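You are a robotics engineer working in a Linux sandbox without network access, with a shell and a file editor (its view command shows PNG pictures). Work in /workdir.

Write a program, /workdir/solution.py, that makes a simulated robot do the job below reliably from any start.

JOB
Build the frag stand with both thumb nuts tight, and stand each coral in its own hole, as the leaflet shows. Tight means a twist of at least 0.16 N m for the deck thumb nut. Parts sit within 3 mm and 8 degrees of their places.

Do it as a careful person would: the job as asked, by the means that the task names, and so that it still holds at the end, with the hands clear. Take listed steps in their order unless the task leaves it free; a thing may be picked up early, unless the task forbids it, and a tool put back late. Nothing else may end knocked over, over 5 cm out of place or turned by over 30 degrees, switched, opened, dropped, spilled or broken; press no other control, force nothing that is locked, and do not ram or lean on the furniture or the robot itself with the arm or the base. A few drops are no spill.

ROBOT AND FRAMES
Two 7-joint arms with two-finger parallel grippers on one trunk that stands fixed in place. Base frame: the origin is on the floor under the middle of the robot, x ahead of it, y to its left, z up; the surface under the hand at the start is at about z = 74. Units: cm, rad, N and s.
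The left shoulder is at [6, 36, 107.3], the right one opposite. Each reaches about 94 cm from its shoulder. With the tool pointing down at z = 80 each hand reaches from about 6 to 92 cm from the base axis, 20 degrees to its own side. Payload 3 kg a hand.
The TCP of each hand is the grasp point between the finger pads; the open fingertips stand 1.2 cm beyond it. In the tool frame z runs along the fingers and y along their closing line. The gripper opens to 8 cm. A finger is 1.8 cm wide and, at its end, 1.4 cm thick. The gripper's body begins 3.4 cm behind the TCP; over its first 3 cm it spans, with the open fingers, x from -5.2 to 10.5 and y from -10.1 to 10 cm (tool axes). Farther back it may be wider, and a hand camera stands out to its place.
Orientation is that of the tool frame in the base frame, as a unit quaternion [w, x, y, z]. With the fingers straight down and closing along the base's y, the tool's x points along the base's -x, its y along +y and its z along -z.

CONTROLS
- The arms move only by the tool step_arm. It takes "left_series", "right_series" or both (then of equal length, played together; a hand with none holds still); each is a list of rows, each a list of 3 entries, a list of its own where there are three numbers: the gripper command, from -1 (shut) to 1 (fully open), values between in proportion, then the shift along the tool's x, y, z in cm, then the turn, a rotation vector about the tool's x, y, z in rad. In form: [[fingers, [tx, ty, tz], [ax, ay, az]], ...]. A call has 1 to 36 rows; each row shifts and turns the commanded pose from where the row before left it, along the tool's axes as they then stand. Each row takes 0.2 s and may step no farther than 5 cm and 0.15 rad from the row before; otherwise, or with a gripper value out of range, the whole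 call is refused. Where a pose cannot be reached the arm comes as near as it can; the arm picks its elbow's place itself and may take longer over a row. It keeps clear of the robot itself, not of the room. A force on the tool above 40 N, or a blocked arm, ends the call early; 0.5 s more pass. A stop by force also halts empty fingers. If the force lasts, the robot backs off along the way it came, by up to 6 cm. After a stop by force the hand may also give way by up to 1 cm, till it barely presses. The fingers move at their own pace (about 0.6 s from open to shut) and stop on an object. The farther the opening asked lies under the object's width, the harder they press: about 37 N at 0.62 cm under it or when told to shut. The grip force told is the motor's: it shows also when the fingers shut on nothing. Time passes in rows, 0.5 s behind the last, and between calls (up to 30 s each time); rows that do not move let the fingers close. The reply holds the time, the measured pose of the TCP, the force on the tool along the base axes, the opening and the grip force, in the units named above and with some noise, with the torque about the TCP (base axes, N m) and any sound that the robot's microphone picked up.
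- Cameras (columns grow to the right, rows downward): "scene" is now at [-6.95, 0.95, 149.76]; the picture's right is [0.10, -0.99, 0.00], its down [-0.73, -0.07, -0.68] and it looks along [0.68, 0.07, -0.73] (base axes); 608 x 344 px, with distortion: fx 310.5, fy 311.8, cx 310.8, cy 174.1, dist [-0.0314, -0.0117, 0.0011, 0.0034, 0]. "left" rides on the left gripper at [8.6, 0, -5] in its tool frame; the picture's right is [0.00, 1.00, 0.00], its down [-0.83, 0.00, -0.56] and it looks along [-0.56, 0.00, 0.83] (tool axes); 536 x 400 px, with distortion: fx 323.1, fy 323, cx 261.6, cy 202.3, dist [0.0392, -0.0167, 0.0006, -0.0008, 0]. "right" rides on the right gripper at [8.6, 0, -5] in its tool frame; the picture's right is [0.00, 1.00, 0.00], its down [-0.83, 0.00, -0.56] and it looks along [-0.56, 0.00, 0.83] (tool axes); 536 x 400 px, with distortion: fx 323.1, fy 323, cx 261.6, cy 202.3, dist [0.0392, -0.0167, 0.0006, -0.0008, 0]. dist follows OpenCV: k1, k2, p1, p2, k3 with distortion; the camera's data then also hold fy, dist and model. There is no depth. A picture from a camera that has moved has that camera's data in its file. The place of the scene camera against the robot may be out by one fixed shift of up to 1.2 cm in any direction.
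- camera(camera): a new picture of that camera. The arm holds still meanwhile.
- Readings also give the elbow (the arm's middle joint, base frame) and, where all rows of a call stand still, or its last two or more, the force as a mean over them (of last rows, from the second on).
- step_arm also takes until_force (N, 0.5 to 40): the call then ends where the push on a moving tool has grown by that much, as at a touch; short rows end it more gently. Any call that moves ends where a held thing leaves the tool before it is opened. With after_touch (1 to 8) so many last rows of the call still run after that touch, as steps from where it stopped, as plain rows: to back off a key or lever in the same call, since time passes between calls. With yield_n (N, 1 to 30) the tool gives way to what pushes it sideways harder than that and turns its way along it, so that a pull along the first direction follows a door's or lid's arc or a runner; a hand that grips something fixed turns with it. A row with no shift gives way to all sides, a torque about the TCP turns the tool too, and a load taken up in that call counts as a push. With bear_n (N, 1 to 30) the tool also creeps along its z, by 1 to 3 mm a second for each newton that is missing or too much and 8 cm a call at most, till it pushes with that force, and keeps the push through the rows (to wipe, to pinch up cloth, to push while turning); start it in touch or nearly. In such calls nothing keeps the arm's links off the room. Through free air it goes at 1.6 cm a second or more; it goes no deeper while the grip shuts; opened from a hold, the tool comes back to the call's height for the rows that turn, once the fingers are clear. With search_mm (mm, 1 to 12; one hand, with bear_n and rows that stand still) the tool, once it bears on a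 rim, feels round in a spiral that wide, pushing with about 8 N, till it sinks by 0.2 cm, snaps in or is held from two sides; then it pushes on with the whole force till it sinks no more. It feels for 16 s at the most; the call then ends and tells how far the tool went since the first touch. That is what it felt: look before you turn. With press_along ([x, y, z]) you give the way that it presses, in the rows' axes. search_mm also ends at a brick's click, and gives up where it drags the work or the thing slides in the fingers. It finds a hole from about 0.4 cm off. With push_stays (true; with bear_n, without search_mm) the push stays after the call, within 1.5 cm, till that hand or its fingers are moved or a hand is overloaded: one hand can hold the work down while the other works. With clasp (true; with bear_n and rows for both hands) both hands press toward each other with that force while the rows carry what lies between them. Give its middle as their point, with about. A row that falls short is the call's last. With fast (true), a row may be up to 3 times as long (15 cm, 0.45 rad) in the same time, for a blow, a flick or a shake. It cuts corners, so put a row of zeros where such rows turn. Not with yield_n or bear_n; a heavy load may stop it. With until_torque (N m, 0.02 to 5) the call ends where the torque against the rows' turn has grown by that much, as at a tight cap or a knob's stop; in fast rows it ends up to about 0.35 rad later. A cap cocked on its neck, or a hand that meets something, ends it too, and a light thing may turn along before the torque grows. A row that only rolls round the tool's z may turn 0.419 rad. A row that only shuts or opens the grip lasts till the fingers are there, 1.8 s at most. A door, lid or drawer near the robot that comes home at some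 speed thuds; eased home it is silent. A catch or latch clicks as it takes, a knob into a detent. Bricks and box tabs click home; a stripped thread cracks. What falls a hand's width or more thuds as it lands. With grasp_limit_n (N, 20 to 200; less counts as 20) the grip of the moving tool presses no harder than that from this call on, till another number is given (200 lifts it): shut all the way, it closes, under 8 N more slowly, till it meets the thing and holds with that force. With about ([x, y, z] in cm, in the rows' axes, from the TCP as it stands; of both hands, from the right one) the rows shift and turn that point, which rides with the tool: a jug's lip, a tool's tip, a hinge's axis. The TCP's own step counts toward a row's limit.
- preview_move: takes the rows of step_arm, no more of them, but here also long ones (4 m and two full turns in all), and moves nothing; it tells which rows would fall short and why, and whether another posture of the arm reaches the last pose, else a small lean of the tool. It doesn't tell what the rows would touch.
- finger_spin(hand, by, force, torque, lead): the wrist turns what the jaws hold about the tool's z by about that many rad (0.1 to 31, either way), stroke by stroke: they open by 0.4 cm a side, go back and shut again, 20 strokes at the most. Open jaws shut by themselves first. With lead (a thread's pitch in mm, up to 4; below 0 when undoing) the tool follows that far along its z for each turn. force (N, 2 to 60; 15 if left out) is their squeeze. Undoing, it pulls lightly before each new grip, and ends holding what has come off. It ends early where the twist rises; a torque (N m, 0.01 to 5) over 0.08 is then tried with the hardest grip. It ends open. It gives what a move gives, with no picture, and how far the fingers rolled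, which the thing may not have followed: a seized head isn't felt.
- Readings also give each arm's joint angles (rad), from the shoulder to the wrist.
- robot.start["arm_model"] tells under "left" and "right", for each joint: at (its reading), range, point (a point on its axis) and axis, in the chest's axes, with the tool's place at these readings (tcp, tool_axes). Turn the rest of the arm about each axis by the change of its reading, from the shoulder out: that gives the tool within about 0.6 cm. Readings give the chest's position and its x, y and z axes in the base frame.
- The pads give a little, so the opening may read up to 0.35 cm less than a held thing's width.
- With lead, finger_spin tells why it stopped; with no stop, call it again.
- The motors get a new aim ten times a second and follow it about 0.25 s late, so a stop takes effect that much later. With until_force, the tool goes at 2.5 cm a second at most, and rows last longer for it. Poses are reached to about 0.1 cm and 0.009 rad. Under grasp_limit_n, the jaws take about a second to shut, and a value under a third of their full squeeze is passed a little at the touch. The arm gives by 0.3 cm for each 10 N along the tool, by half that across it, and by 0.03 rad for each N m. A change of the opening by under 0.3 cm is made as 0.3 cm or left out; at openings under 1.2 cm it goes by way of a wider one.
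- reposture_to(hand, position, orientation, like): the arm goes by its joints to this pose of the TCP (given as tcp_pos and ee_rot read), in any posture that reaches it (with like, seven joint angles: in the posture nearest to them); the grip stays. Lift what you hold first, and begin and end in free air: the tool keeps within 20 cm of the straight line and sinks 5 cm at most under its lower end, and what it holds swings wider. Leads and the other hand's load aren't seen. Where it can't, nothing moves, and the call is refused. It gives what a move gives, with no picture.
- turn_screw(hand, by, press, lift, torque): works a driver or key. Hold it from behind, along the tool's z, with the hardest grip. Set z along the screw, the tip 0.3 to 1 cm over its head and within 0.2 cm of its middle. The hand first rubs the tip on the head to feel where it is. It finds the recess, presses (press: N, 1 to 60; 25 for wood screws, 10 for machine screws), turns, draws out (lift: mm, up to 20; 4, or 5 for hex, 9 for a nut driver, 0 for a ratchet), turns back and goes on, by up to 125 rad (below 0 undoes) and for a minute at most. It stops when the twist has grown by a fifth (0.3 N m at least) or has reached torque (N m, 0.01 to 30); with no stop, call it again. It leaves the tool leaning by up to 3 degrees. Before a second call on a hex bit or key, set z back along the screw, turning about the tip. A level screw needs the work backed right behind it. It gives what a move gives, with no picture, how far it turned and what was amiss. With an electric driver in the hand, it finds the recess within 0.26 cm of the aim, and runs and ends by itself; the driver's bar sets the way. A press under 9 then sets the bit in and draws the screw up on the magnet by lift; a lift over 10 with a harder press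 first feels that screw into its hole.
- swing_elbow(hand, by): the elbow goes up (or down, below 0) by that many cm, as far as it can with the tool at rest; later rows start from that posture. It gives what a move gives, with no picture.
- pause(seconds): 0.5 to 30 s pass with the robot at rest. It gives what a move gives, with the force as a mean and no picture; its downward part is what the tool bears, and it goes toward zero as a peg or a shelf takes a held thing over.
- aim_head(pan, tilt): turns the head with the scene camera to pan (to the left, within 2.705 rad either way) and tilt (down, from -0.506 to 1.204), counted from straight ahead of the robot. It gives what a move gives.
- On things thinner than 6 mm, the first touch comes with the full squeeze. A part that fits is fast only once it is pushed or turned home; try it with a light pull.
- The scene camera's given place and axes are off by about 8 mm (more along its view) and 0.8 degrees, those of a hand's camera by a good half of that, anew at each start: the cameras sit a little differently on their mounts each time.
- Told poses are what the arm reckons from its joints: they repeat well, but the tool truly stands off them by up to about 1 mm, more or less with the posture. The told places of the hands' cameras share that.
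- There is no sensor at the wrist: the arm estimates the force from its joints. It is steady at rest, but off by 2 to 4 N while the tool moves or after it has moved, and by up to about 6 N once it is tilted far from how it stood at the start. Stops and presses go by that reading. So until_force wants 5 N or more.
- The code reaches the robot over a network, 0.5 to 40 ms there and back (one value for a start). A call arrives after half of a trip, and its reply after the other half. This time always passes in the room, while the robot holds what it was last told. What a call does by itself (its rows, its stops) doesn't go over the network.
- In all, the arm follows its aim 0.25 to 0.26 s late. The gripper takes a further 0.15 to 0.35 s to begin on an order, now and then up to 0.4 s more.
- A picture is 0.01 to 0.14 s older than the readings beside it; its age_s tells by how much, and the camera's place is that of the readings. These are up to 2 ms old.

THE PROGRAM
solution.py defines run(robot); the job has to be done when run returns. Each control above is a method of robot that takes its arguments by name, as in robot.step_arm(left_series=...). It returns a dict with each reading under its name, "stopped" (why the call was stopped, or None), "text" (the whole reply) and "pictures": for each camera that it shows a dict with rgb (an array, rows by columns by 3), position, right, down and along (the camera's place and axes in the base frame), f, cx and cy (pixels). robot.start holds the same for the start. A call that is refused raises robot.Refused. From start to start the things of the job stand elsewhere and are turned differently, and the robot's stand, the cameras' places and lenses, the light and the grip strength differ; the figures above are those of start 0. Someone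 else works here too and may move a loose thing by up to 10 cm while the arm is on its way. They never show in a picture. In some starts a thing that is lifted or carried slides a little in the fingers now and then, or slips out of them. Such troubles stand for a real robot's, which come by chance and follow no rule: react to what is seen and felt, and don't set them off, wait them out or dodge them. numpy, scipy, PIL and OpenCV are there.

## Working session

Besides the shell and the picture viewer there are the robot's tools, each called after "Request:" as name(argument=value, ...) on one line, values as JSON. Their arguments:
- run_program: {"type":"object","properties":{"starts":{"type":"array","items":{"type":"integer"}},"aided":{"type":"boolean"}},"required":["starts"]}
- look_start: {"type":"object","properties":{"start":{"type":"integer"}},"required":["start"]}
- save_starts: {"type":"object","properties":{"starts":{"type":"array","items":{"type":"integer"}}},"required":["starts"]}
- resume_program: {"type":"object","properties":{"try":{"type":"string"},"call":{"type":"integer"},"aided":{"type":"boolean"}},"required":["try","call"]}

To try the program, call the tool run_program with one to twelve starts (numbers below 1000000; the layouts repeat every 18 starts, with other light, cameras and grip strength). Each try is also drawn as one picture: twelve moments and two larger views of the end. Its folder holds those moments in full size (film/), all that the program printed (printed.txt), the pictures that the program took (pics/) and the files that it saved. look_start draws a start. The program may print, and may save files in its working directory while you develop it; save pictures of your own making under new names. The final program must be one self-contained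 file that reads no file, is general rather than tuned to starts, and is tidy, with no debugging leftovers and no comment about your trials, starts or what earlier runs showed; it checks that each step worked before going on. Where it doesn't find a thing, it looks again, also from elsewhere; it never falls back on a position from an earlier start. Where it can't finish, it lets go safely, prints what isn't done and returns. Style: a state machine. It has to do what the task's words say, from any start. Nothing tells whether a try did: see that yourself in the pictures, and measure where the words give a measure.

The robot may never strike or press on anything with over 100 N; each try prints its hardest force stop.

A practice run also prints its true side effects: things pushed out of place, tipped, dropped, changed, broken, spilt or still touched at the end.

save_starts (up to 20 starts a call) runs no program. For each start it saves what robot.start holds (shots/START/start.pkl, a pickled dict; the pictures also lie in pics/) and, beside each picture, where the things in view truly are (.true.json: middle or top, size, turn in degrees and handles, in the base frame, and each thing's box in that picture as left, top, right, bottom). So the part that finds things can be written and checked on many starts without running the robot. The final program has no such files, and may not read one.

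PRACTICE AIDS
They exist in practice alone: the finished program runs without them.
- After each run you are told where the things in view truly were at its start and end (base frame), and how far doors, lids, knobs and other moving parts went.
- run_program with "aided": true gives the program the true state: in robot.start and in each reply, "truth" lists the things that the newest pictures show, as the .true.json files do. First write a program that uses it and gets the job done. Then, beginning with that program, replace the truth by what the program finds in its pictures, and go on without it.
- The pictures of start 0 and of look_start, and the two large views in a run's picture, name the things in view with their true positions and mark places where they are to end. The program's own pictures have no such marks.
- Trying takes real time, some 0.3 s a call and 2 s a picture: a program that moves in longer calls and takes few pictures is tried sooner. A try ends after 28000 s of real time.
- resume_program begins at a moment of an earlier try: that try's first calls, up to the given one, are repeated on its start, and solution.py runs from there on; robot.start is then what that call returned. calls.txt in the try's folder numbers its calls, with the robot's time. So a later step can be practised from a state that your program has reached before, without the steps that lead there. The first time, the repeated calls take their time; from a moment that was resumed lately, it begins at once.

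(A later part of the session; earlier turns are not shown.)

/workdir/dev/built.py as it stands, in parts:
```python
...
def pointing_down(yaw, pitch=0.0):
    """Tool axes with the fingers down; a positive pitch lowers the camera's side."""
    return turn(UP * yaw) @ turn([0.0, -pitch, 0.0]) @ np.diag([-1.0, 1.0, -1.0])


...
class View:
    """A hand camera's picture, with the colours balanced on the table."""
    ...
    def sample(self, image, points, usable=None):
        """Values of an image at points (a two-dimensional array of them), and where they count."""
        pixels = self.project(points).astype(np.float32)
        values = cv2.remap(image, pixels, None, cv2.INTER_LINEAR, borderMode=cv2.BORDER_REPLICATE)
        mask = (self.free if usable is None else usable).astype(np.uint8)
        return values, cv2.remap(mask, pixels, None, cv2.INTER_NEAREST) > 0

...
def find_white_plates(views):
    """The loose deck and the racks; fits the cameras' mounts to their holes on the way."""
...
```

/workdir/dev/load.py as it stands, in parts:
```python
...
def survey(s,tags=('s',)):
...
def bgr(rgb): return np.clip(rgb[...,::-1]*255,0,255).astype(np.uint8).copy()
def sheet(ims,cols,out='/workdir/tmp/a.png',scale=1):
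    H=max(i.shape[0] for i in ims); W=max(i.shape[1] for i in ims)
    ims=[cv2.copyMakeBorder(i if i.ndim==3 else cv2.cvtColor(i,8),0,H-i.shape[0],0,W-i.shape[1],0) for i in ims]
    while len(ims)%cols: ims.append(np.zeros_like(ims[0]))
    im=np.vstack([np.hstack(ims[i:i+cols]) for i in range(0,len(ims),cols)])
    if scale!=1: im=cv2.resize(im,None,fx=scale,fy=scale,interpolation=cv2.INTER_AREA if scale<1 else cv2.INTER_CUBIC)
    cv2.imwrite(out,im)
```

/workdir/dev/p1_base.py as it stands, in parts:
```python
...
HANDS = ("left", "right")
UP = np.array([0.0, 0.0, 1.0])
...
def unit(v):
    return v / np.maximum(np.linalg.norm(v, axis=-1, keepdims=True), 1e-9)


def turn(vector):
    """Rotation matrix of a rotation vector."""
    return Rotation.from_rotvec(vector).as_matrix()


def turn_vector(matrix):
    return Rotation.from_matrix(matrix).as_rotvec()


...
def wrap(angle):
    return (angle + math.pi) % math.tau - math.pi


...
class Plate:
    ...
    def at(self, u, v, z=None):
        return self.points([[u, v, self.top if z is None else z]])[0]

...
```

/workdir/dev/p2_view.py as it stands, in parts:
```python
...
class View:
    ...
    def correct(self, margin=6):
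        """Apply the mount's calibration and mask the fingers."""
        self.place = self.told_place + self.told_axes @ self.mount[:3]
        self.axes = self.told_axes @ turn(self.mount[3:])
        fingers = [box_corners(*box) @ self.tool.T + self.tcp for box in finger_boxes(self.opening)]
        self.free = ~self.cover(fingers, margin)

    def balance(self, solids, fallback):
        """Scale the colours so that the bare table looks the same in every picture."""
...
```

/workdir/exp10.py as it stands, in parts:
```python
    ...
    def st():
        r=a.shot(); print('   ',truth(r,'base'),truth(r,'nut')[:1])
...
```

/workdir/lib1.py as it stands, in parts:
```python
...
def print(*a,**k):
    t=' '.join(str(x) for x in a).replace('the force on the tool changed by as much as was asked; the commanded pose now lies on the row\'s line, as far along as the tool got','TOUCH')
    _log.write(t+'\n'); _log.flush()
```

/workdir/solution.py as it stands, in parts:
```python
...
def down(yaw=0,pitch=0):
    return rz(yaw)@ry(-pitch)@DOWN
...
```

View /workdir/tmp/a.png

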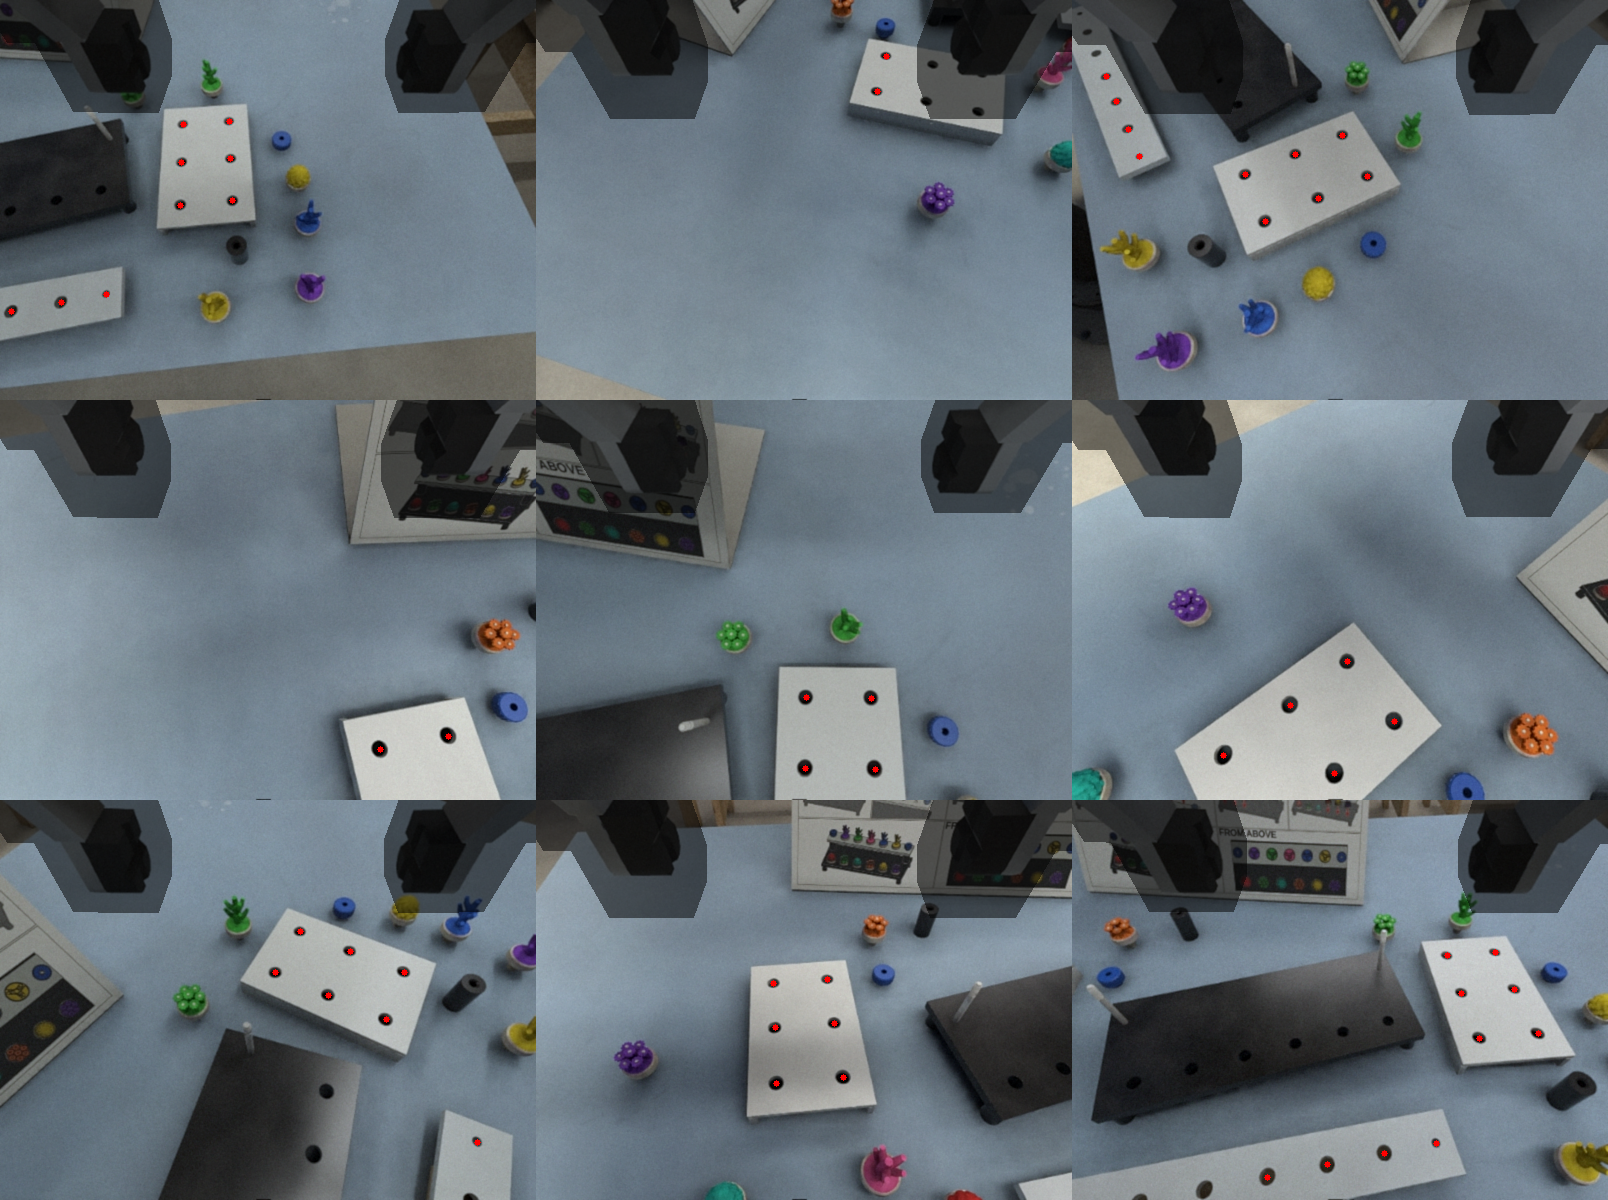

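```bash
cd /workdir && cat > tmp/t3.py <<'EOF'
import sys; sys.path.insert(0,'/workdir/dev')
from load import *
views,truth=survey(37); v0=views[0]
CAM=np.array([[0,1,0],[-.8268,0,-.5625],[-.5625,0,.8268]]).T
def fake(x,y,z,yaw,pitch):
    R=pointing_down(yaw,pitch); p=np.array([x,y,z]); A=R@CAM
    pic=dict(position=p+R@[8.6,0,-5],right=A[:,0],down=A[:,1],along=A[:,2],f=323,cx=262,cy=202,rgb=np.zeros((400,536,3),np.uint8))
    return View(pic,'left',np.zeros(6),p,R,8)
def cov(poses):
    vs=[fake(x,s*y,z,s*yaw,p) for x,y,z,yaw,p in poses for s in(1,-1)]
    x,y=np.meshgrid(np.arange(96,31,-4.),np.arange(64,-5,-4.),indexing='ij'); P=np.stack([x,y,x*0+76],-1)
    n=0;st=0
    for v in vs:
        _,seen=v.sample(np.zeros((400,536),np.float32),P,cv2.erode(v.free.astype(np.uint8),np.ones((25,25)),borderValue=0)>0)
        d=P-v.place; el=np.degrees(np.arctan2(-d[...,2],np.hypot(d[...,0],d[...,1])))
        n=n+(seen&(el>33)); st=st+(seen&(el>52))
    print('    ',' '.join('%3d'%a for a in y[0]))
    for i in range(len(x)): print('%3d '%x[i,0],' '.join('%d/%d'%(a,b) for a,b in zip(n[i],st[i])))
cov([(44,38,106,0,-.3),(42,17,103,-.4,-.2),(56,22,102,-1.2,-.1),(74,22,103,-1.0,-.2),(74,40,104,0,-.25),(56,30,103,1.1,-.1)])
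EOF
python3 tmp/t3.py
```

```text
      64  60  56  52  48  44  40  36  32  28  24  20  16  12   8   4   0  -4
 96  0/0 0/0 0/0 1/0 1/0 1/0 2/0 3/0 2/0 2/1 1/0 1/0 1/0 2/0 3/0 2/0 2/0 2/0
 92  0/0 0/0 0/0 1/0 1/1 1/1 2/2 3/2 3/2 2/1 1/1 1/1 2/1 3/0 3/0 2/0 2/0 2/0
 88  1/0 1/0 1/1 1/1 1/1 2/2 2/2 3/2 3/2 3/2 2/2 3/1 3/1 4/1 2/0 2/0 2/0 2/0
 84  1/0 2/1 2/1 2/1 1/1 1/1 3/2 3/2 3/2 3/2 4/2 3/2 3/1 4/1 3/1 2/0 2/0 2/0
 80  2/0 2/1 2/1 2/1 2/1 2/1 3/2 3/2 3/2 4/2 4/2 4/2 5/1 4/1 3/1 3/1 4/0 3/1
 76  2/1 2/1 2/1 3/1 3/1 3/1 4/1 5/2 5/4 5/4 5/4 4/4 4/2 4/1 4/1 5/1 4/0 5/1
 72  2/1 2/1 2/1 3/1 3/1 3/1 4/1 5/3 5/4 5/4 5/4 4/4 5/4 4/1 4/1 5/1 6/0 5/1
 68  2/1 2/1 2/1 3/1 3/1 3/1 4/2 5/3 5/4 5/4 5/4 5/4 6/4 5/2 5/1 6/1 6/0 6/1
 64  2/1 2/1 2/1 3/1 3/2 3/3 4/3 4/3 5/4 6/5 5/4 5/4 6/4 4/2 6/2 6/1 6/0 7/1
 60  1/0 1/0 1/0 2/1 2/1 2/2 3/2 3/2 4/3 4/4 5/5 5/4 5/3 5/3 6/2 6/1 6/0 7/1
 56  1/0 2/1 2/1 2/1 2/2 2/2 3/2 3/2 3/3 4/4 5/5 5/5 5/4 5/3 6/3 6/1 6/0 6/1
 52  1/0 1/1 2/1 2/1 2/2 2/2 3/3 3/3 3/3 4/4 5/4 5/4 4/4 4/3 5/2 4/1 4/2 5/1
 48  1/1 1/1 2/1 2/1 2/2 2/2 3/3 3/3 3/3 4/4 4/4 4/3 4/3 4/3 4/2 3/1 4/2 3/1
 44  1/1 2/1 2/1 2/1 2/1 2/2 3/3 3/3 3/3 3/3 3/3 3/3 4/3 4/3 3/2 4/2 4/2 4/2
 40  2/1 2/1 2/1 2/1 2/1 2/2 3/3 3/3 3/3 3/3 3/3 3/3 3/3 4/3 3/1 4/2 4/2 4/2
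 36  2/1 2/1 2/1 2/1 2/1 2/1 2/2 2/2 3/3 2/2 3/3 3/3 4/3 5/3 4/1 4/2 4/2 4/2
 32  1/1 1/1 1/1 1/1 1/1 1/1 1/1 2/2 2/2 1/1 2/2 2/2 2/2 2/2 2/1 2/2 2/2 2/2
```

```bash
cd /workdir && cat > tmp/t4.py <<'EOF'
import sys; sys.path.insert(0,'/workdir/dev'); sys.path.insert(0,'/workdir/tmp')
from load import *
from cam import Cam
ims=[]
for s in (37,51):
    views,truth=survey(s); find_white_plates(views)
    x,y=np.meshgrid(np.arange(110,66,-.07),np.arange(30,-34,-.07),indexing='ij'); P=np.stack([x,y,x*0+74.2],-1)
    tot=np.zeros(x.shape+(3,));n=0
    for v in views[4:8]:
        a,seen=v.sample(v.rgb,P); tot+=a*seen[...,None]; n=n+seen
    im=bgr(tot/np.maximum(n,1)[...,None])
    for X in range(70,110,5): cv2.line(im,(0,int((110-X)/.07)),(1000,int((110-X)/.07)),(0,255,255),1); cv2.putText(im,str(X),(2,int((110-X)/.07)),0,.5,(0,0,255))
    for Y in range(-30,30,5): cv2.line(im,(int((30-Y)/.07),0),(int((30-Y)/.07),1000),(0,255,255),1); cv2.putText(im,str(Y),(int((30-Y)/.07),12),0,.5,(0,0,255))
    ims.append(im)
for s in (37,51):
    c=cv2.imread(f'/workdir/runs/011_start{s}/pics/004_scene.png'); ims.append(cv2.resize(c[0:200,160:450],None,fx=3.1,fy=3.1,interpolation=cv2.INTER_CUBIC))
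sheet(ims,2)
EOF
python3 tmp/t4.py
```

```text
(no output)
```

View /workdir/tmp/a.png

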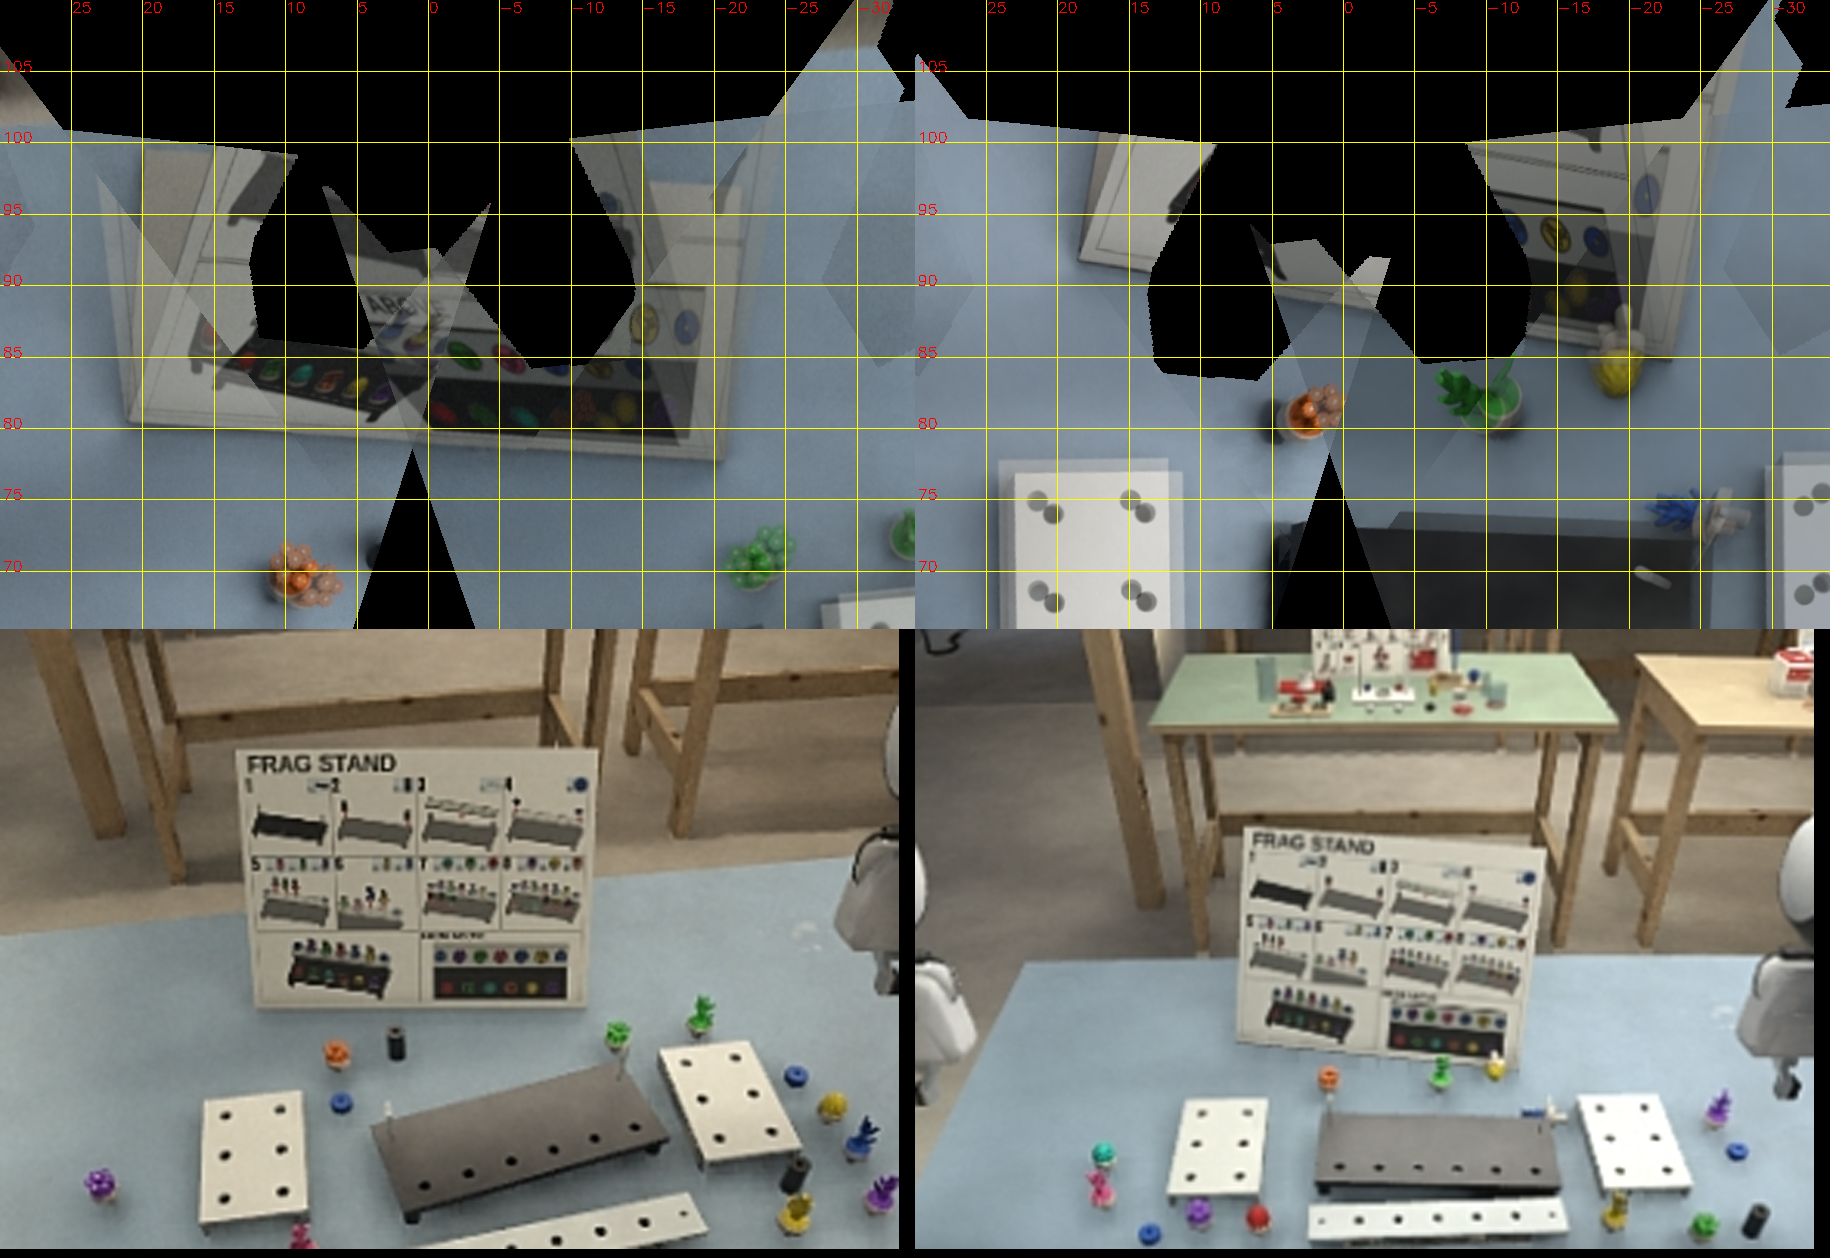

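```bash
cd /workdir && python3 - <<'EOF'
import pickle,numpy as np
s=pickle.load(open('shots/3/start.pkl','rb'))
for h in('left','right'):
    m=s['arm_model'][h]; print(h,m if not isinstance(m,dict) else {k:v for k,v in m.items()})
print([k for k in s])
for st in (37,44,51):
    d=pickle.load(open(f'runs/011_start{st}/data.pkl','rb'))
    for x in d:
        h=x['cam']
        if h!='scene' and (st==37 or x['tag']!='s'): print(h,x['readings'][h+'_tcp_pos'],x['readings'][h+'_joint angles'],x['readings'][h+'_elbow'])
for k in range(0,36,3):
    s=pickle.load(open(f'shots/{k}/start.pkl','rb')); print(k,s['left_tcp_pos'],s['left_ee_rot'],s['right_tcp_pos'],s['right_ee_rot'],s['right_joint angles'],s['chest position'])
EOF
```

```text
left {'at': [-0.31608, -0.33528, 0.03211, 2.51467, 0.01169, 0.95993, -0.29287], 'range': [[-2.86234, 2.86234], [-1.72788, 1.72788], [-2.86234, 2.86234], [0.10472, 3.03687], [-2.86234, 2.86234], [-0.57596, 3.12414], [-3.64774, 2.07694]], 'point': [[6.0, 36.0, 0.0], [6.0, 36.0, 0.0], [-3.88, 32.77, 29.84], [3.6, 34.94, 32.55], [38.31, 45.3, 17.36], [38.31, 45.3, 17.36], [46.75, 47.85, 6.68]], 'axis': [[0.0, 0.0, -1.0], [-0.3108, 0.9505, 0.0], [0.3127, 0.1023, -0.9443], [-0.2818, 0.9594, 0.0106], [-0.7854, -0.237, 0.5718], [-0.2882, 0.9576, 0.001], [-0.0018, -0.0016, 1.0]], 'slides': [False, False, False, False, False, False, False], 'tcp': [46.77, 47.87, -3.32], 'tool_axes': [[-1.0, 0.0005, -0.0018], [0.0005, 1.0, 0.0016], [0.0018, 0.0016, -1.0]]}
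right {'at': [0.58119, 0.00768, 0.08133, 2.15286, -0.0007, 0.98105, 0.66253], 'range': [[-2.86234, 2.86234], [-1.72788, 1.72788], [-2.86234, 2.86234], [0.10472, 3.03687], [-2.86234, 2.86234], [-0.57596, 3.12414], [-3.64774, 2.07694]], 'point': [[6.0, -36.0, 0.0], [6.0, -36.0, 0.0], [6.2, -35.87, 31.6], [12.71, -30.79, 31.54], [41.48, -8.33, 17.04], [41.48, -8.33, 17.04], [48.42, -2.92, 6.34]], 'axis': [[0.0, 0.0, 1.0], [-0.549, 0.8358, 0.0], [0.0064, 0.0042, 1.0], [-0.6151, 0.7884, 0.0006], [0.6551, 0.5115, -0.5561], [-0.6154, 0.7882, 0.0001], [-0.0001, 0.0, -1.0]], 'slides': [False, False, False, False, False, False, False], 'tcp': [48.42, -2.92, -3.66], 'tool_axes': [[-1.0, -0.0004, 0.0001], [-0.0004, 1.0, 0.0], [-0.0001, 0.0, -1.0]]}
['stopped', 'text', 'time_s', 'left_tcp_pos', 'left_ee_rot', 'left_force', 'left_ft_torque', 'left_width', 'left_finger_force', 'left_joint angles', 'left_elbow', 'right_tcp_pos', 'right_ee_rot', 'right_force', 'right_ft_torque', 'right_width', 'right_finger_force', 'right_joint angles', 'right_elbow', 'chest position', 'chest axes', 'head pan, tilt', 'pictures', 'arm_model']
left [45.93, 42.06, 103.93] [-0.016, -0.318, -0.124, 2.468, -0.056, 1.134, -0.105] [3.9, 37.0, 139.92]
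right [45.97, -42.03, 103.96] [-0.038, -0.314, -0.098, 2.463, -0.056, 1.14, -0.103] [4.0, -36.69, 139.9]
left [59.94, 43.99, 100.03] [0.04, 0.094, -0.152, 2.138, -0.162, 0.955, -1.218] [17.1, 36.79, 138.0]
right [59.99, -44.0, 99.96] [0.016, 0.096, -0.127, 2.136, -0.161, 0.955, -1.213] [17.18, -36.92, 138.02]
left [72.02, 30.03, 99.97] [0.19, 0.63, -0.141, 1.302, 0.073, 1.518, -0.047] [31.0, 32.39, 128.0]
right [71.95, -29.92, 99.92] [0.178, 0.627, -0.12, 1.309, 0.061, 1.513, -0.042] [30.9, -32.49, 128.11]
left [59.97, 22.03, 98.03] [0.431, 0.152, -0.208, 2.121, 0.162, 0.908, 1.127] [18.3, 32.2, 137.29]
right [60.01, -21.97, 97.99] [0.412, 0.154, -0.185, 2.119, 0.154, 0.909, 1.14] [18.4, -32.19, 137.31]
left [45.97, 18.02, 100.01] [0.527, -0.253, -0.098, 2.559, -0.066, 0.792, 0.475] [6.39, 36.71, 139.89]
right [46.02, -17.99, 99.93] [0.508, -0.251, -0.08, 2.56, -0.058, 0.784, 0.468] [6.39, -36.49, 140.0]
left [66.8, 15.88, 86.36] [0.459, 0.574, -0.138, 1.803, 0.002, 0.836, -0.859] [28.1, 26.4, 129.42]
left [66.25, 15.05, 86.36] [0.606, 0.6, -0.309, 1.782, 0.265, 0.892, 0.168] [27.41, 24.21, 128.92]
left [66.82, 14.16, 86.32] [0.761, 0.627, -0.478, 1.812, 0.515, 0.831, 1.199] [26.3, 21.89, 128.61]
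right [73.17, -23.57, 86.16] [0.417, 0.7, -0.3, 1.627, 0.377, 0.895, 1.14] [31.1, -27.5, 126.41]
right [72.54, -24.48, 86.14] [0.271, 0.693, -0.124, 1.593, 0.119, 0.965, 0.101] [31.78, -29.9, 126.42]
right [73.2, -25.36, 86.14] [0.136, 0.679, 0.045, 1.621, -0.15, 0.899, -0.93] [31.99, -32.11, 126.68]
right [83.49, -18.28, 86.4] [0.241, 1.141, -0.084, 0.791, 0.182, 1.23, 1.346] [37.4, -29.01, 113.0]
right [82.87, -19.21, 86.41] [0.209, 1.316, 0.005, 0.452, 0.012, 1.47, 0.206] [37.9, -29.2, 107.3]
right [83.49, -20.05, 86.39] [0.225, 1.194, -0.007, 0.684, -0.075, 1.323, -0.958] [37.6, -28.82, 111.29]
0 [47.06, 41.47, 102.07] [0.0, -0.001, 1.0, 0.0] [57.01, -1.65, 104.3] [0.0, 0.0, 1.0, 0.0] [0.504, 0.225, 0.096, 1.848, -0.024, 1.07, 0.607] [-0.01, 0.01, 107.3]
3 [46.77, 47.87, 104.0] [0.001, 0.0, 1.0, 0.001] [48.4, -2.93, 103.63] [0.0, 0.0, 1.0, 0.0] [0.581, 0.007, 0.082, 2.154, 0.0, 0.981, 0.663] [-0.01, -0.01, 107.32]
6 [59.59, 24.65, 109.81] [0.0, -0.001, 1.0, 0.0] [61.1, -18.82, 109.95] [0.0, -0.001, 1.0, 0.0] [0.22, 0.07, 0.084, 1.909, -0.007, 1.164, 0.305] [0.0, 0.02, 107.3]
9 [46.8, 47.04, 99.68] [0.0, 0.0, 1.0, 0.0] [53.75, 3.14, 103.01] [0.0, 0.0, 1.0, 0.0] [0.611, 0.244, 0.082, 1.855, -0.023, 1.042, 0.702] [-0.01, 0.01, 107.29]
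12 [47.29, 34.34, 106.25] [0.0, 0.0, 1.0, 0.0] [55.11, -13.72, 107.24] [0.0, 0.0, 1.0, 0.0] [0.291, -0.024, 0.133, 2.096, 0.003, 1.072, 0.424] [0.01, -0.0, 107.3]
15 [57.02, 27.42, 103.95] [0.001, 0.001, 1.0, -0.001] [64.14, -26.67, 107.28] [0.0, 0.0, 1.0, 0.0] [0.079, 0.122, 0.084, 1.909, -0.012, 1.11, 0.168] [0.01, 0.0, 107.29]
18 [41.59, 39.26, 107.64] [0.0, -0.001, 1.0, 0.0] [58.56, -0.54, 103.62] [0.0, 0.0, 1.0, 0.0] [0.522, 0.29, 0.08, 1.775, -0.026, 1.079, 0.611] [0.01, -0.0, 107.3]
21 [41.1, 34.58, 100.7] [-0.001, -0.001, 1.0, -0.001] [55.75, 1.35, 108.94] [0.0, -0.001, 1.0, 0.0] [0.567, 0.213, 0.084, 1.745, -0.019, 1.185, 0.654] [-0.02, -0.01, 107.3]
24 [58.65, 36.12, 105.97] [0.0, 0.0, 1.0, 0.0] [55.45, -21.77, 105.48] [0.0, -0.001, 1.0, 0.0] [0.188, -0.082, 0.091, 2.208, 0.009, 1.014, 0.272] [0.0, 0.01, 107.29]
27 [41.83, 52.62, 103.2] [0.0, -0.002, 1.0, -0.001] [45.74, -49.47, 104.93] [0.0, 0.0, 1.0, 0.0] [-0.335, -0.361, 0.009, 2.512, 0.003, 0.99, -0.33] [-0.01, 0.0, 107.3]
30 [56.63, 40.65, 100.13] [0.0, 0.0, 1.0, 0.0] [40.76, -4.92, 107.75] [0.0, 0.0, 1.0, 0.0] [0.557, -0.25, 0.164, 2.327, 0.045, 1.065, 0.693] [0.02, -0.01, 107.29]
33 [57.02, 18.94, 105.89] [0.0, 0.0, 1.0, 0.0] [60.52, -28.21, 109.09] [-0.001, 0.001, 1.0, 0.001] [0.094, -0.005, 0.047, 2.023, 0.002, 1.124, 0.141] [-0.0, 0.0, 107.29]
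```

```bash
cd /workdir && cat > dev/p5_arm.py <<'EOF'
# ---------------------------------------------------------------- the arms

class Trouble(Exception):
    """A step did not go as it should."""


@dataclass
class Pose:
    """Place and axes of a tool."""
    place: np.ndarray
    axes: np.ndarray

    def moved(self, shift):
        return Pose(self.place + shift, self.axes)

    def raised(self, height):
        return self.moved(UP * height)

    def carry(self, local):
        """Base-frame places of points in the tool frame."""
        return local @ self.axes.T + self.place

    def local(self, points):
        return (points - self.place) @ self.axes

    def lean_and_yaw(self):
        """The axes as a lean (a level rotation vector) after a yaw with the fingers down."""
        along = self.axes[:, 2]
        lean = unit(np.cross(-UP, along)) * math.acos(np.clip(-along[2], -1, 1))
        side = turn(-lean) @ self.axes[:, 1]
        return lean, math.atan2(-side[0], side[1])


def pose_at(x, y, z, yaw=0.0, pitch=0.0):
    return Pose(np.array([x, y, z], float), pointing_down(yaw, pitch))


class Chain:
    """An arm's kinematics."""

    def __init__(self, start, hand):
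        model, chest = start["arm_model"][hand], np.array(start["chest axes"], float)
        self.side = 1 if hand == "left" else -1
        self.at = np.array(model["at"])
        self.low, self.high = np.array(model["range"]).T
        self.points = np.array(model["point"]) @ chest + start["chest position"]
        self.axes = np.array(model["axis"]) @ chest
        self.tcp = np.array(model["tcp"]) @ chest + start["chest position"]
        self.tool = Rotation.from_matrix((np.array(model["tool_axes"]) @ chest).T).as_matrix()

    def bearing(self, place):
        return math.atan2(place[1] - self.points[0, 1], place[0] - self.points[0, 0])

    def yaw_of(self, pose, roll=None):
        """A pose's yaw, counted round the way on which the last joint is nearest to `roll`."""
        roll = (self.low[6] + self.high[6]) / 2 if roll is None else roll
        near = self.bearing(pose.place) + self.side * roll
        return near + wrap(pose.lean_and_yaw()[1] - near)

    def roll_of(self, pose):
        """About the last joint's angle at a pose."""
        return self.side * (self.yaw_of(pose) - self.bearing(pose.place))

    def forward(self, angles):
        count = len(angles)
        spin, shift = np.tile(np.eye(3), (count, 1, 1)), np.zeros((count, 3))
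        points, axes = np.empty((count, 7, 3)), np.empty((count, 7, 3))
        for i in range(7):
            points[:, i], axes[:, i] = spin @ self.points[i] + shift, spin @ self.axes[i]
            spin = spin @ turn((angles[:, i] - self.at[i])[:, None] * self.axes[i])
            shift = points[:, i] - spin @ self.points[i]
        return spin @ self.tcp + shift, spin @ self.tool, points, axes

    def solve(self, poses):
        """For each pose: whether it is well in reach, and the places of the wrist and the elbow."""
        places, goals = np.array([p.place for p in poses]), np.array([p.axes for p in poses])
        angles = np.array([[-self.side * self.bearing(p.place), 0.5, 0.0, 1.7, 0.0, 1.0, self.roll_of(p)]
                           for p in poses])
        low, high = self.low + 0.12, self.high - 0.12
        low[3] = 0.68
        for _ in range(16):
            tcp, tool, points, axes = self.forward(angles)
            error = np.c_[(places - tcp) / 30, turn_vector(goals @ tool.transpose(0, 2, 1))]
            jacobian = np.concatenate([np.cross(axes, tcp[:, None] - points) / 30, axes], axis=2)
            gram = jacobian.transpose(0, 2, 1) @ jacobian + 1e-3 * np.eye(6)
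            step = (jacobian @ np.linalg.solve(gram, error[..., None]))[..., 0]
            angles = np.clip(angles + np.clip(step, -0.4, 0.4), low, high)
        return np.linalg.norm(error, axis=1) < 0.004, points[:, 5], points[:, 3]

    def between(self, start, end, step, angle, roll=None):
        """Poses from `start` (left out) to `end`, turning the way that the last joint allows."""
        lean0, lean1 = start.lean_and_yaw()[0], end.lean_and_yaw()[0]
        yaw0, yaw1 = self.yaw_of(start, roll), self.yaw_of(end)
        if abs(wrap(yaw1 - yaw0)) < 0.05:
            yaw1 = yaw0 + wrap(yaw1 - yaw0)
        count = max(1, math.ceil(np.linalg.norm(end.place - start.place) / step),
                    math.ceil((np.linalg.norm(lean1 - lean0) + abs(yaw1 - yaw0)) / angle))
        return [Pose(start.place + t * (end.place - start.place),
                     turn(lean0 + t * (lean1 - lean0)) @ pointing_down(yaw0 + t * (yaw1 - yaw0)))
                for t in np.arange(1, count + 1) / count]


class Arm:
    """One arm: its readings, the pose that it was told, and its moves."""

    def __init__(self, robot, hand):
        self.robot, self.hand = robot, hand
        self.chain = Chain(robot.start, hand)
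        self.mount = np.zeros(6)
        self.gain = np.full(3, 1 / 255, np.float32)
        self.read(robot.start)
        self.aim, self.opening = self.pose, self.width
        self.load = None

    def read(self, reply):
        w, x, y, z = reply[self.hand + "_ee_rot"]
        self.pose = Pose(np.array(reply[self.hand + "_tcp_pos"], float), Rotation.from_quat([x, y, z, w]).as_matrix())
        self.width = reply[self.hand + "_width"]
        self.force = np.array(reply[self.hand + "_force"], float)
        self.roll = reply[self.hand + "_joint angles"][6]
        self.stopped = reply["stopped"] or ""

    def settle(self, reply, exact=True):
        """Take a move's reply, and keep track of the pose that the arm now aims at."""
        self.read(reply)
        slip = turn_vector(self.pose.axes @ self.aim.axes.T)
        drift = self.pose.place - self.aim.place
        if self.stopped or not exact or np.linalg.norm(drift) > 0.3 or np.linalg.norm(slip) > 0.03:
            self.aim = self.pose
        else:
            self.aim = Pose(self.aim.place + 0.25 * drift, turn(0.25 * slip) @ self.aim.axes)

    def row(self, shift=(0, 0, 0), spin=(0, 0, 0)):
        return [float(np.clip(self.opening / 4 - 1, -1, 1)), [float(v) for v in shift], [float(v) for v in spin]]

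    def rows_along(self, poses):
        """Rows that take the aim through poses."""
        rows = []
        for pose in poses:
            rows.append(self.row(self.aim.local(pose.place), turn_vector(self.aim.axes.T @ pose.axes)))
            self.aim = pose
        return rows

    def route(self, waypoints, step=4.5):
        """One pose for each row of a move through waypoints, with a rest at each corner."""
        poses, roll = [self.aim], self.roll
        for waypoint in waypoints:
            poses += poses[-1:] * (len(poses) > 1) + self.chain.between(poses[-1], waypoint, step, 0.145, roll)
            roll = None
        return poses[1:]

    def play(self, rows, exact=True, **options):
        self.settle(self.robot.step_arm(**{self.hand + "_series": rows}, **options), exact)

    def move(self, *waypoints, step=4.5, opening=None):
        """Go through waypoints in free air."""
        self.opening = self.opening if opening is None else opening
        poses = self.route(waypoints, step)
        for first in range(0, len(poses), 36):
            self.play(self.rows_along(poses[first:first + 36]))
            if self.stopped:
                raise Trouble(f"the {self.hand} arm was stopped: {self.stopped}")
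        if np.linalg.norm(self.pose.place - waypoints[-1].place) > 0.8:
            raise Trouble(f"the {self.hand} arm fell short")

    def trim(self, pose, within=0.06):
        """Work off what a move has left of its sideways error."""
        for _ in range(3):
            miss, slip = pose.place - self.pose.place, turn_vector(pose.axes @ self.pose.axes.T)
            if np.linalg.norm(miss[:2]) < within and abs(miss[2]) < 2 * within and np.linalg.norm(slip) < within / 8:
                return
            self.play(self.rows_along([Pose(self.aim.place + 0.8 * miss, turn(0.7 * slip) @ self.aim.axes)]))

    def grip(self, opening, **options):
        self.opening = opening
        self.play([self.row()], **options)

    def look(self, solids):
        """A picture from this hand; `solids` are the things known to hide the table."""
        picture = self.robot.camera(camera=self.hand)["pictures"][self.hand]
        view = View(picture, self.hand, self.mount, self.pose.place, self.pose.axes, self.width)
        if not self.mount.any():
            view.correct(margin=18)
        view.balance(solids, self.gain)
        self.gain = view.gain
        return view


def move_together(arms, waypoints):
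    """Move both arms at once, each through its own waypoints."""
    routes = [arm.route(way) for arm, way in zip(arms, waypoints)]
    length = max(map(len, routes))
    routes = [route + route[-1:] * (length - len(route)) for route in routes]
    for first in range(0, length, 36):
        series = {arm.hand + "_series": arm.rows_along(route[first:first + 36]) for arm, route in zip(arms, routes)}
        reply = arms[0].robot.step_arm(**series)
        for arm in arms:
            arm.settle(reply)
        if reply["stopped"]:
            raise Trouble(f"the arms were stopped: {reply['stopped']}")


EOF
cat > tmp/survey_run.py <<'EOF'
import pickle
def mirrored(p): return (p[0],-p[1],p[2],-p[3],p[4])
SYM=[(44,40,108,0,-.3),(42,17,103,-.4,-.2),(56,22,102,-1.2,-.1),(73,22,104,-1.0,-.2),(70,46,112,.25,-.25),(56,30,103,1.1,-.1)]
PAIRS=[(p,mirrored(p)) for p in SYM]+[((66,4,106,0,-.35),(52,-48,108,-.5,-.3)),((52,48,108,.5,-.3),(50,-2,106,0,-.35))]
def run(robot):
    arms=[Arm(robot,h) for h in HANDS]; data=[]
    for pair in PAIRS:
        try: move_together(arms,[[pose_at(*p)] for p in pair])
        except Trouble as e: print(e)
        for a,p in zip(arms,pair):
            e=np.linalg.norm(a.pose.place-p[:3])
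            if e>.3: print('short',p,e)
            r=robot.camera(camera=a.hand)
            data.append(dict(cam=a.hand,tag='s',pic=r['pictures'][a.hand],truth=r['truth'],readings={a.hand+'_tcp_pos':a.pose.place,a.hand+'_ee_rot':np.roll(Rotation.from_matrix(a.pose.axes).as_quat(),1),a.hand+'_width':a.width}))
    pickle.dump(data,open('data.pkl','wb'))
EOF
cat dev/p1_base.py dev/p2_view.py dev/p5_arm.py tmp/survey_run.py > solution.py
cat > tmp/t5.py <<'EOF'
import sys; sys.path.insert(0,'/workdir')
import pickle,time
from solution import *
s=pickle.load(open('/workdir/shots/3/start.pkl','rb'))
for i,h in enumerate(HANDS):
    c=Chain(s,h); t=time.time()
    ok,W,E=c.solve([pose_at(*p[i]) for p in PAIRS]); print(h,ok,time.time()-t); print(E.round(1)[:3])
    print(c.forward(np.array([s[h+'_joint angles']]))[0],s[h+'_tcp_pos'])
c=Chain(s,'right')
t=time.time(); P=[pose_at(x,-15.3,76.6,yaw,p) for x in (80,84,88,92) for yaw,p in ((0,0),(.23,.3),(.23+np.pi,-.3),(.23+np.pi,-.6),(.23+np.pi,-.8))]
print(c.solve(P)[0].reshape(4,5)); t=time.time(); c.solve(P*20); print(time.time()-t)
EOF
python3 tmp/t5.py
```

```text
left [ True  True  True  True  True  True  True  True] 0.0046808719635009766
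[[  3.8  35.9 139.9]
 [  5.9  36.  140. ]
 [ 14.   33.5 138.9]]
[[ 46.73626255  47.89086785 103.97313322]] [46.77, 47.87, 104.0]
right [ True  True  True  True  True  True  True  True] 0.004021406173706055
[[  3.8 -35.9 139.9]
 [  5.9 -36.  140. ]
 [ 14.1 -33.5 138.9]]
[[ 48.36004492  -2.92551221 103.64527513]] [48.4, -2.93, 103.63]
[[ True  True  True  True  True]
 [False  True  True  True  True]
 [False  True  True  True  True]
 [False False False False  True]]
0.03626084327697754
```

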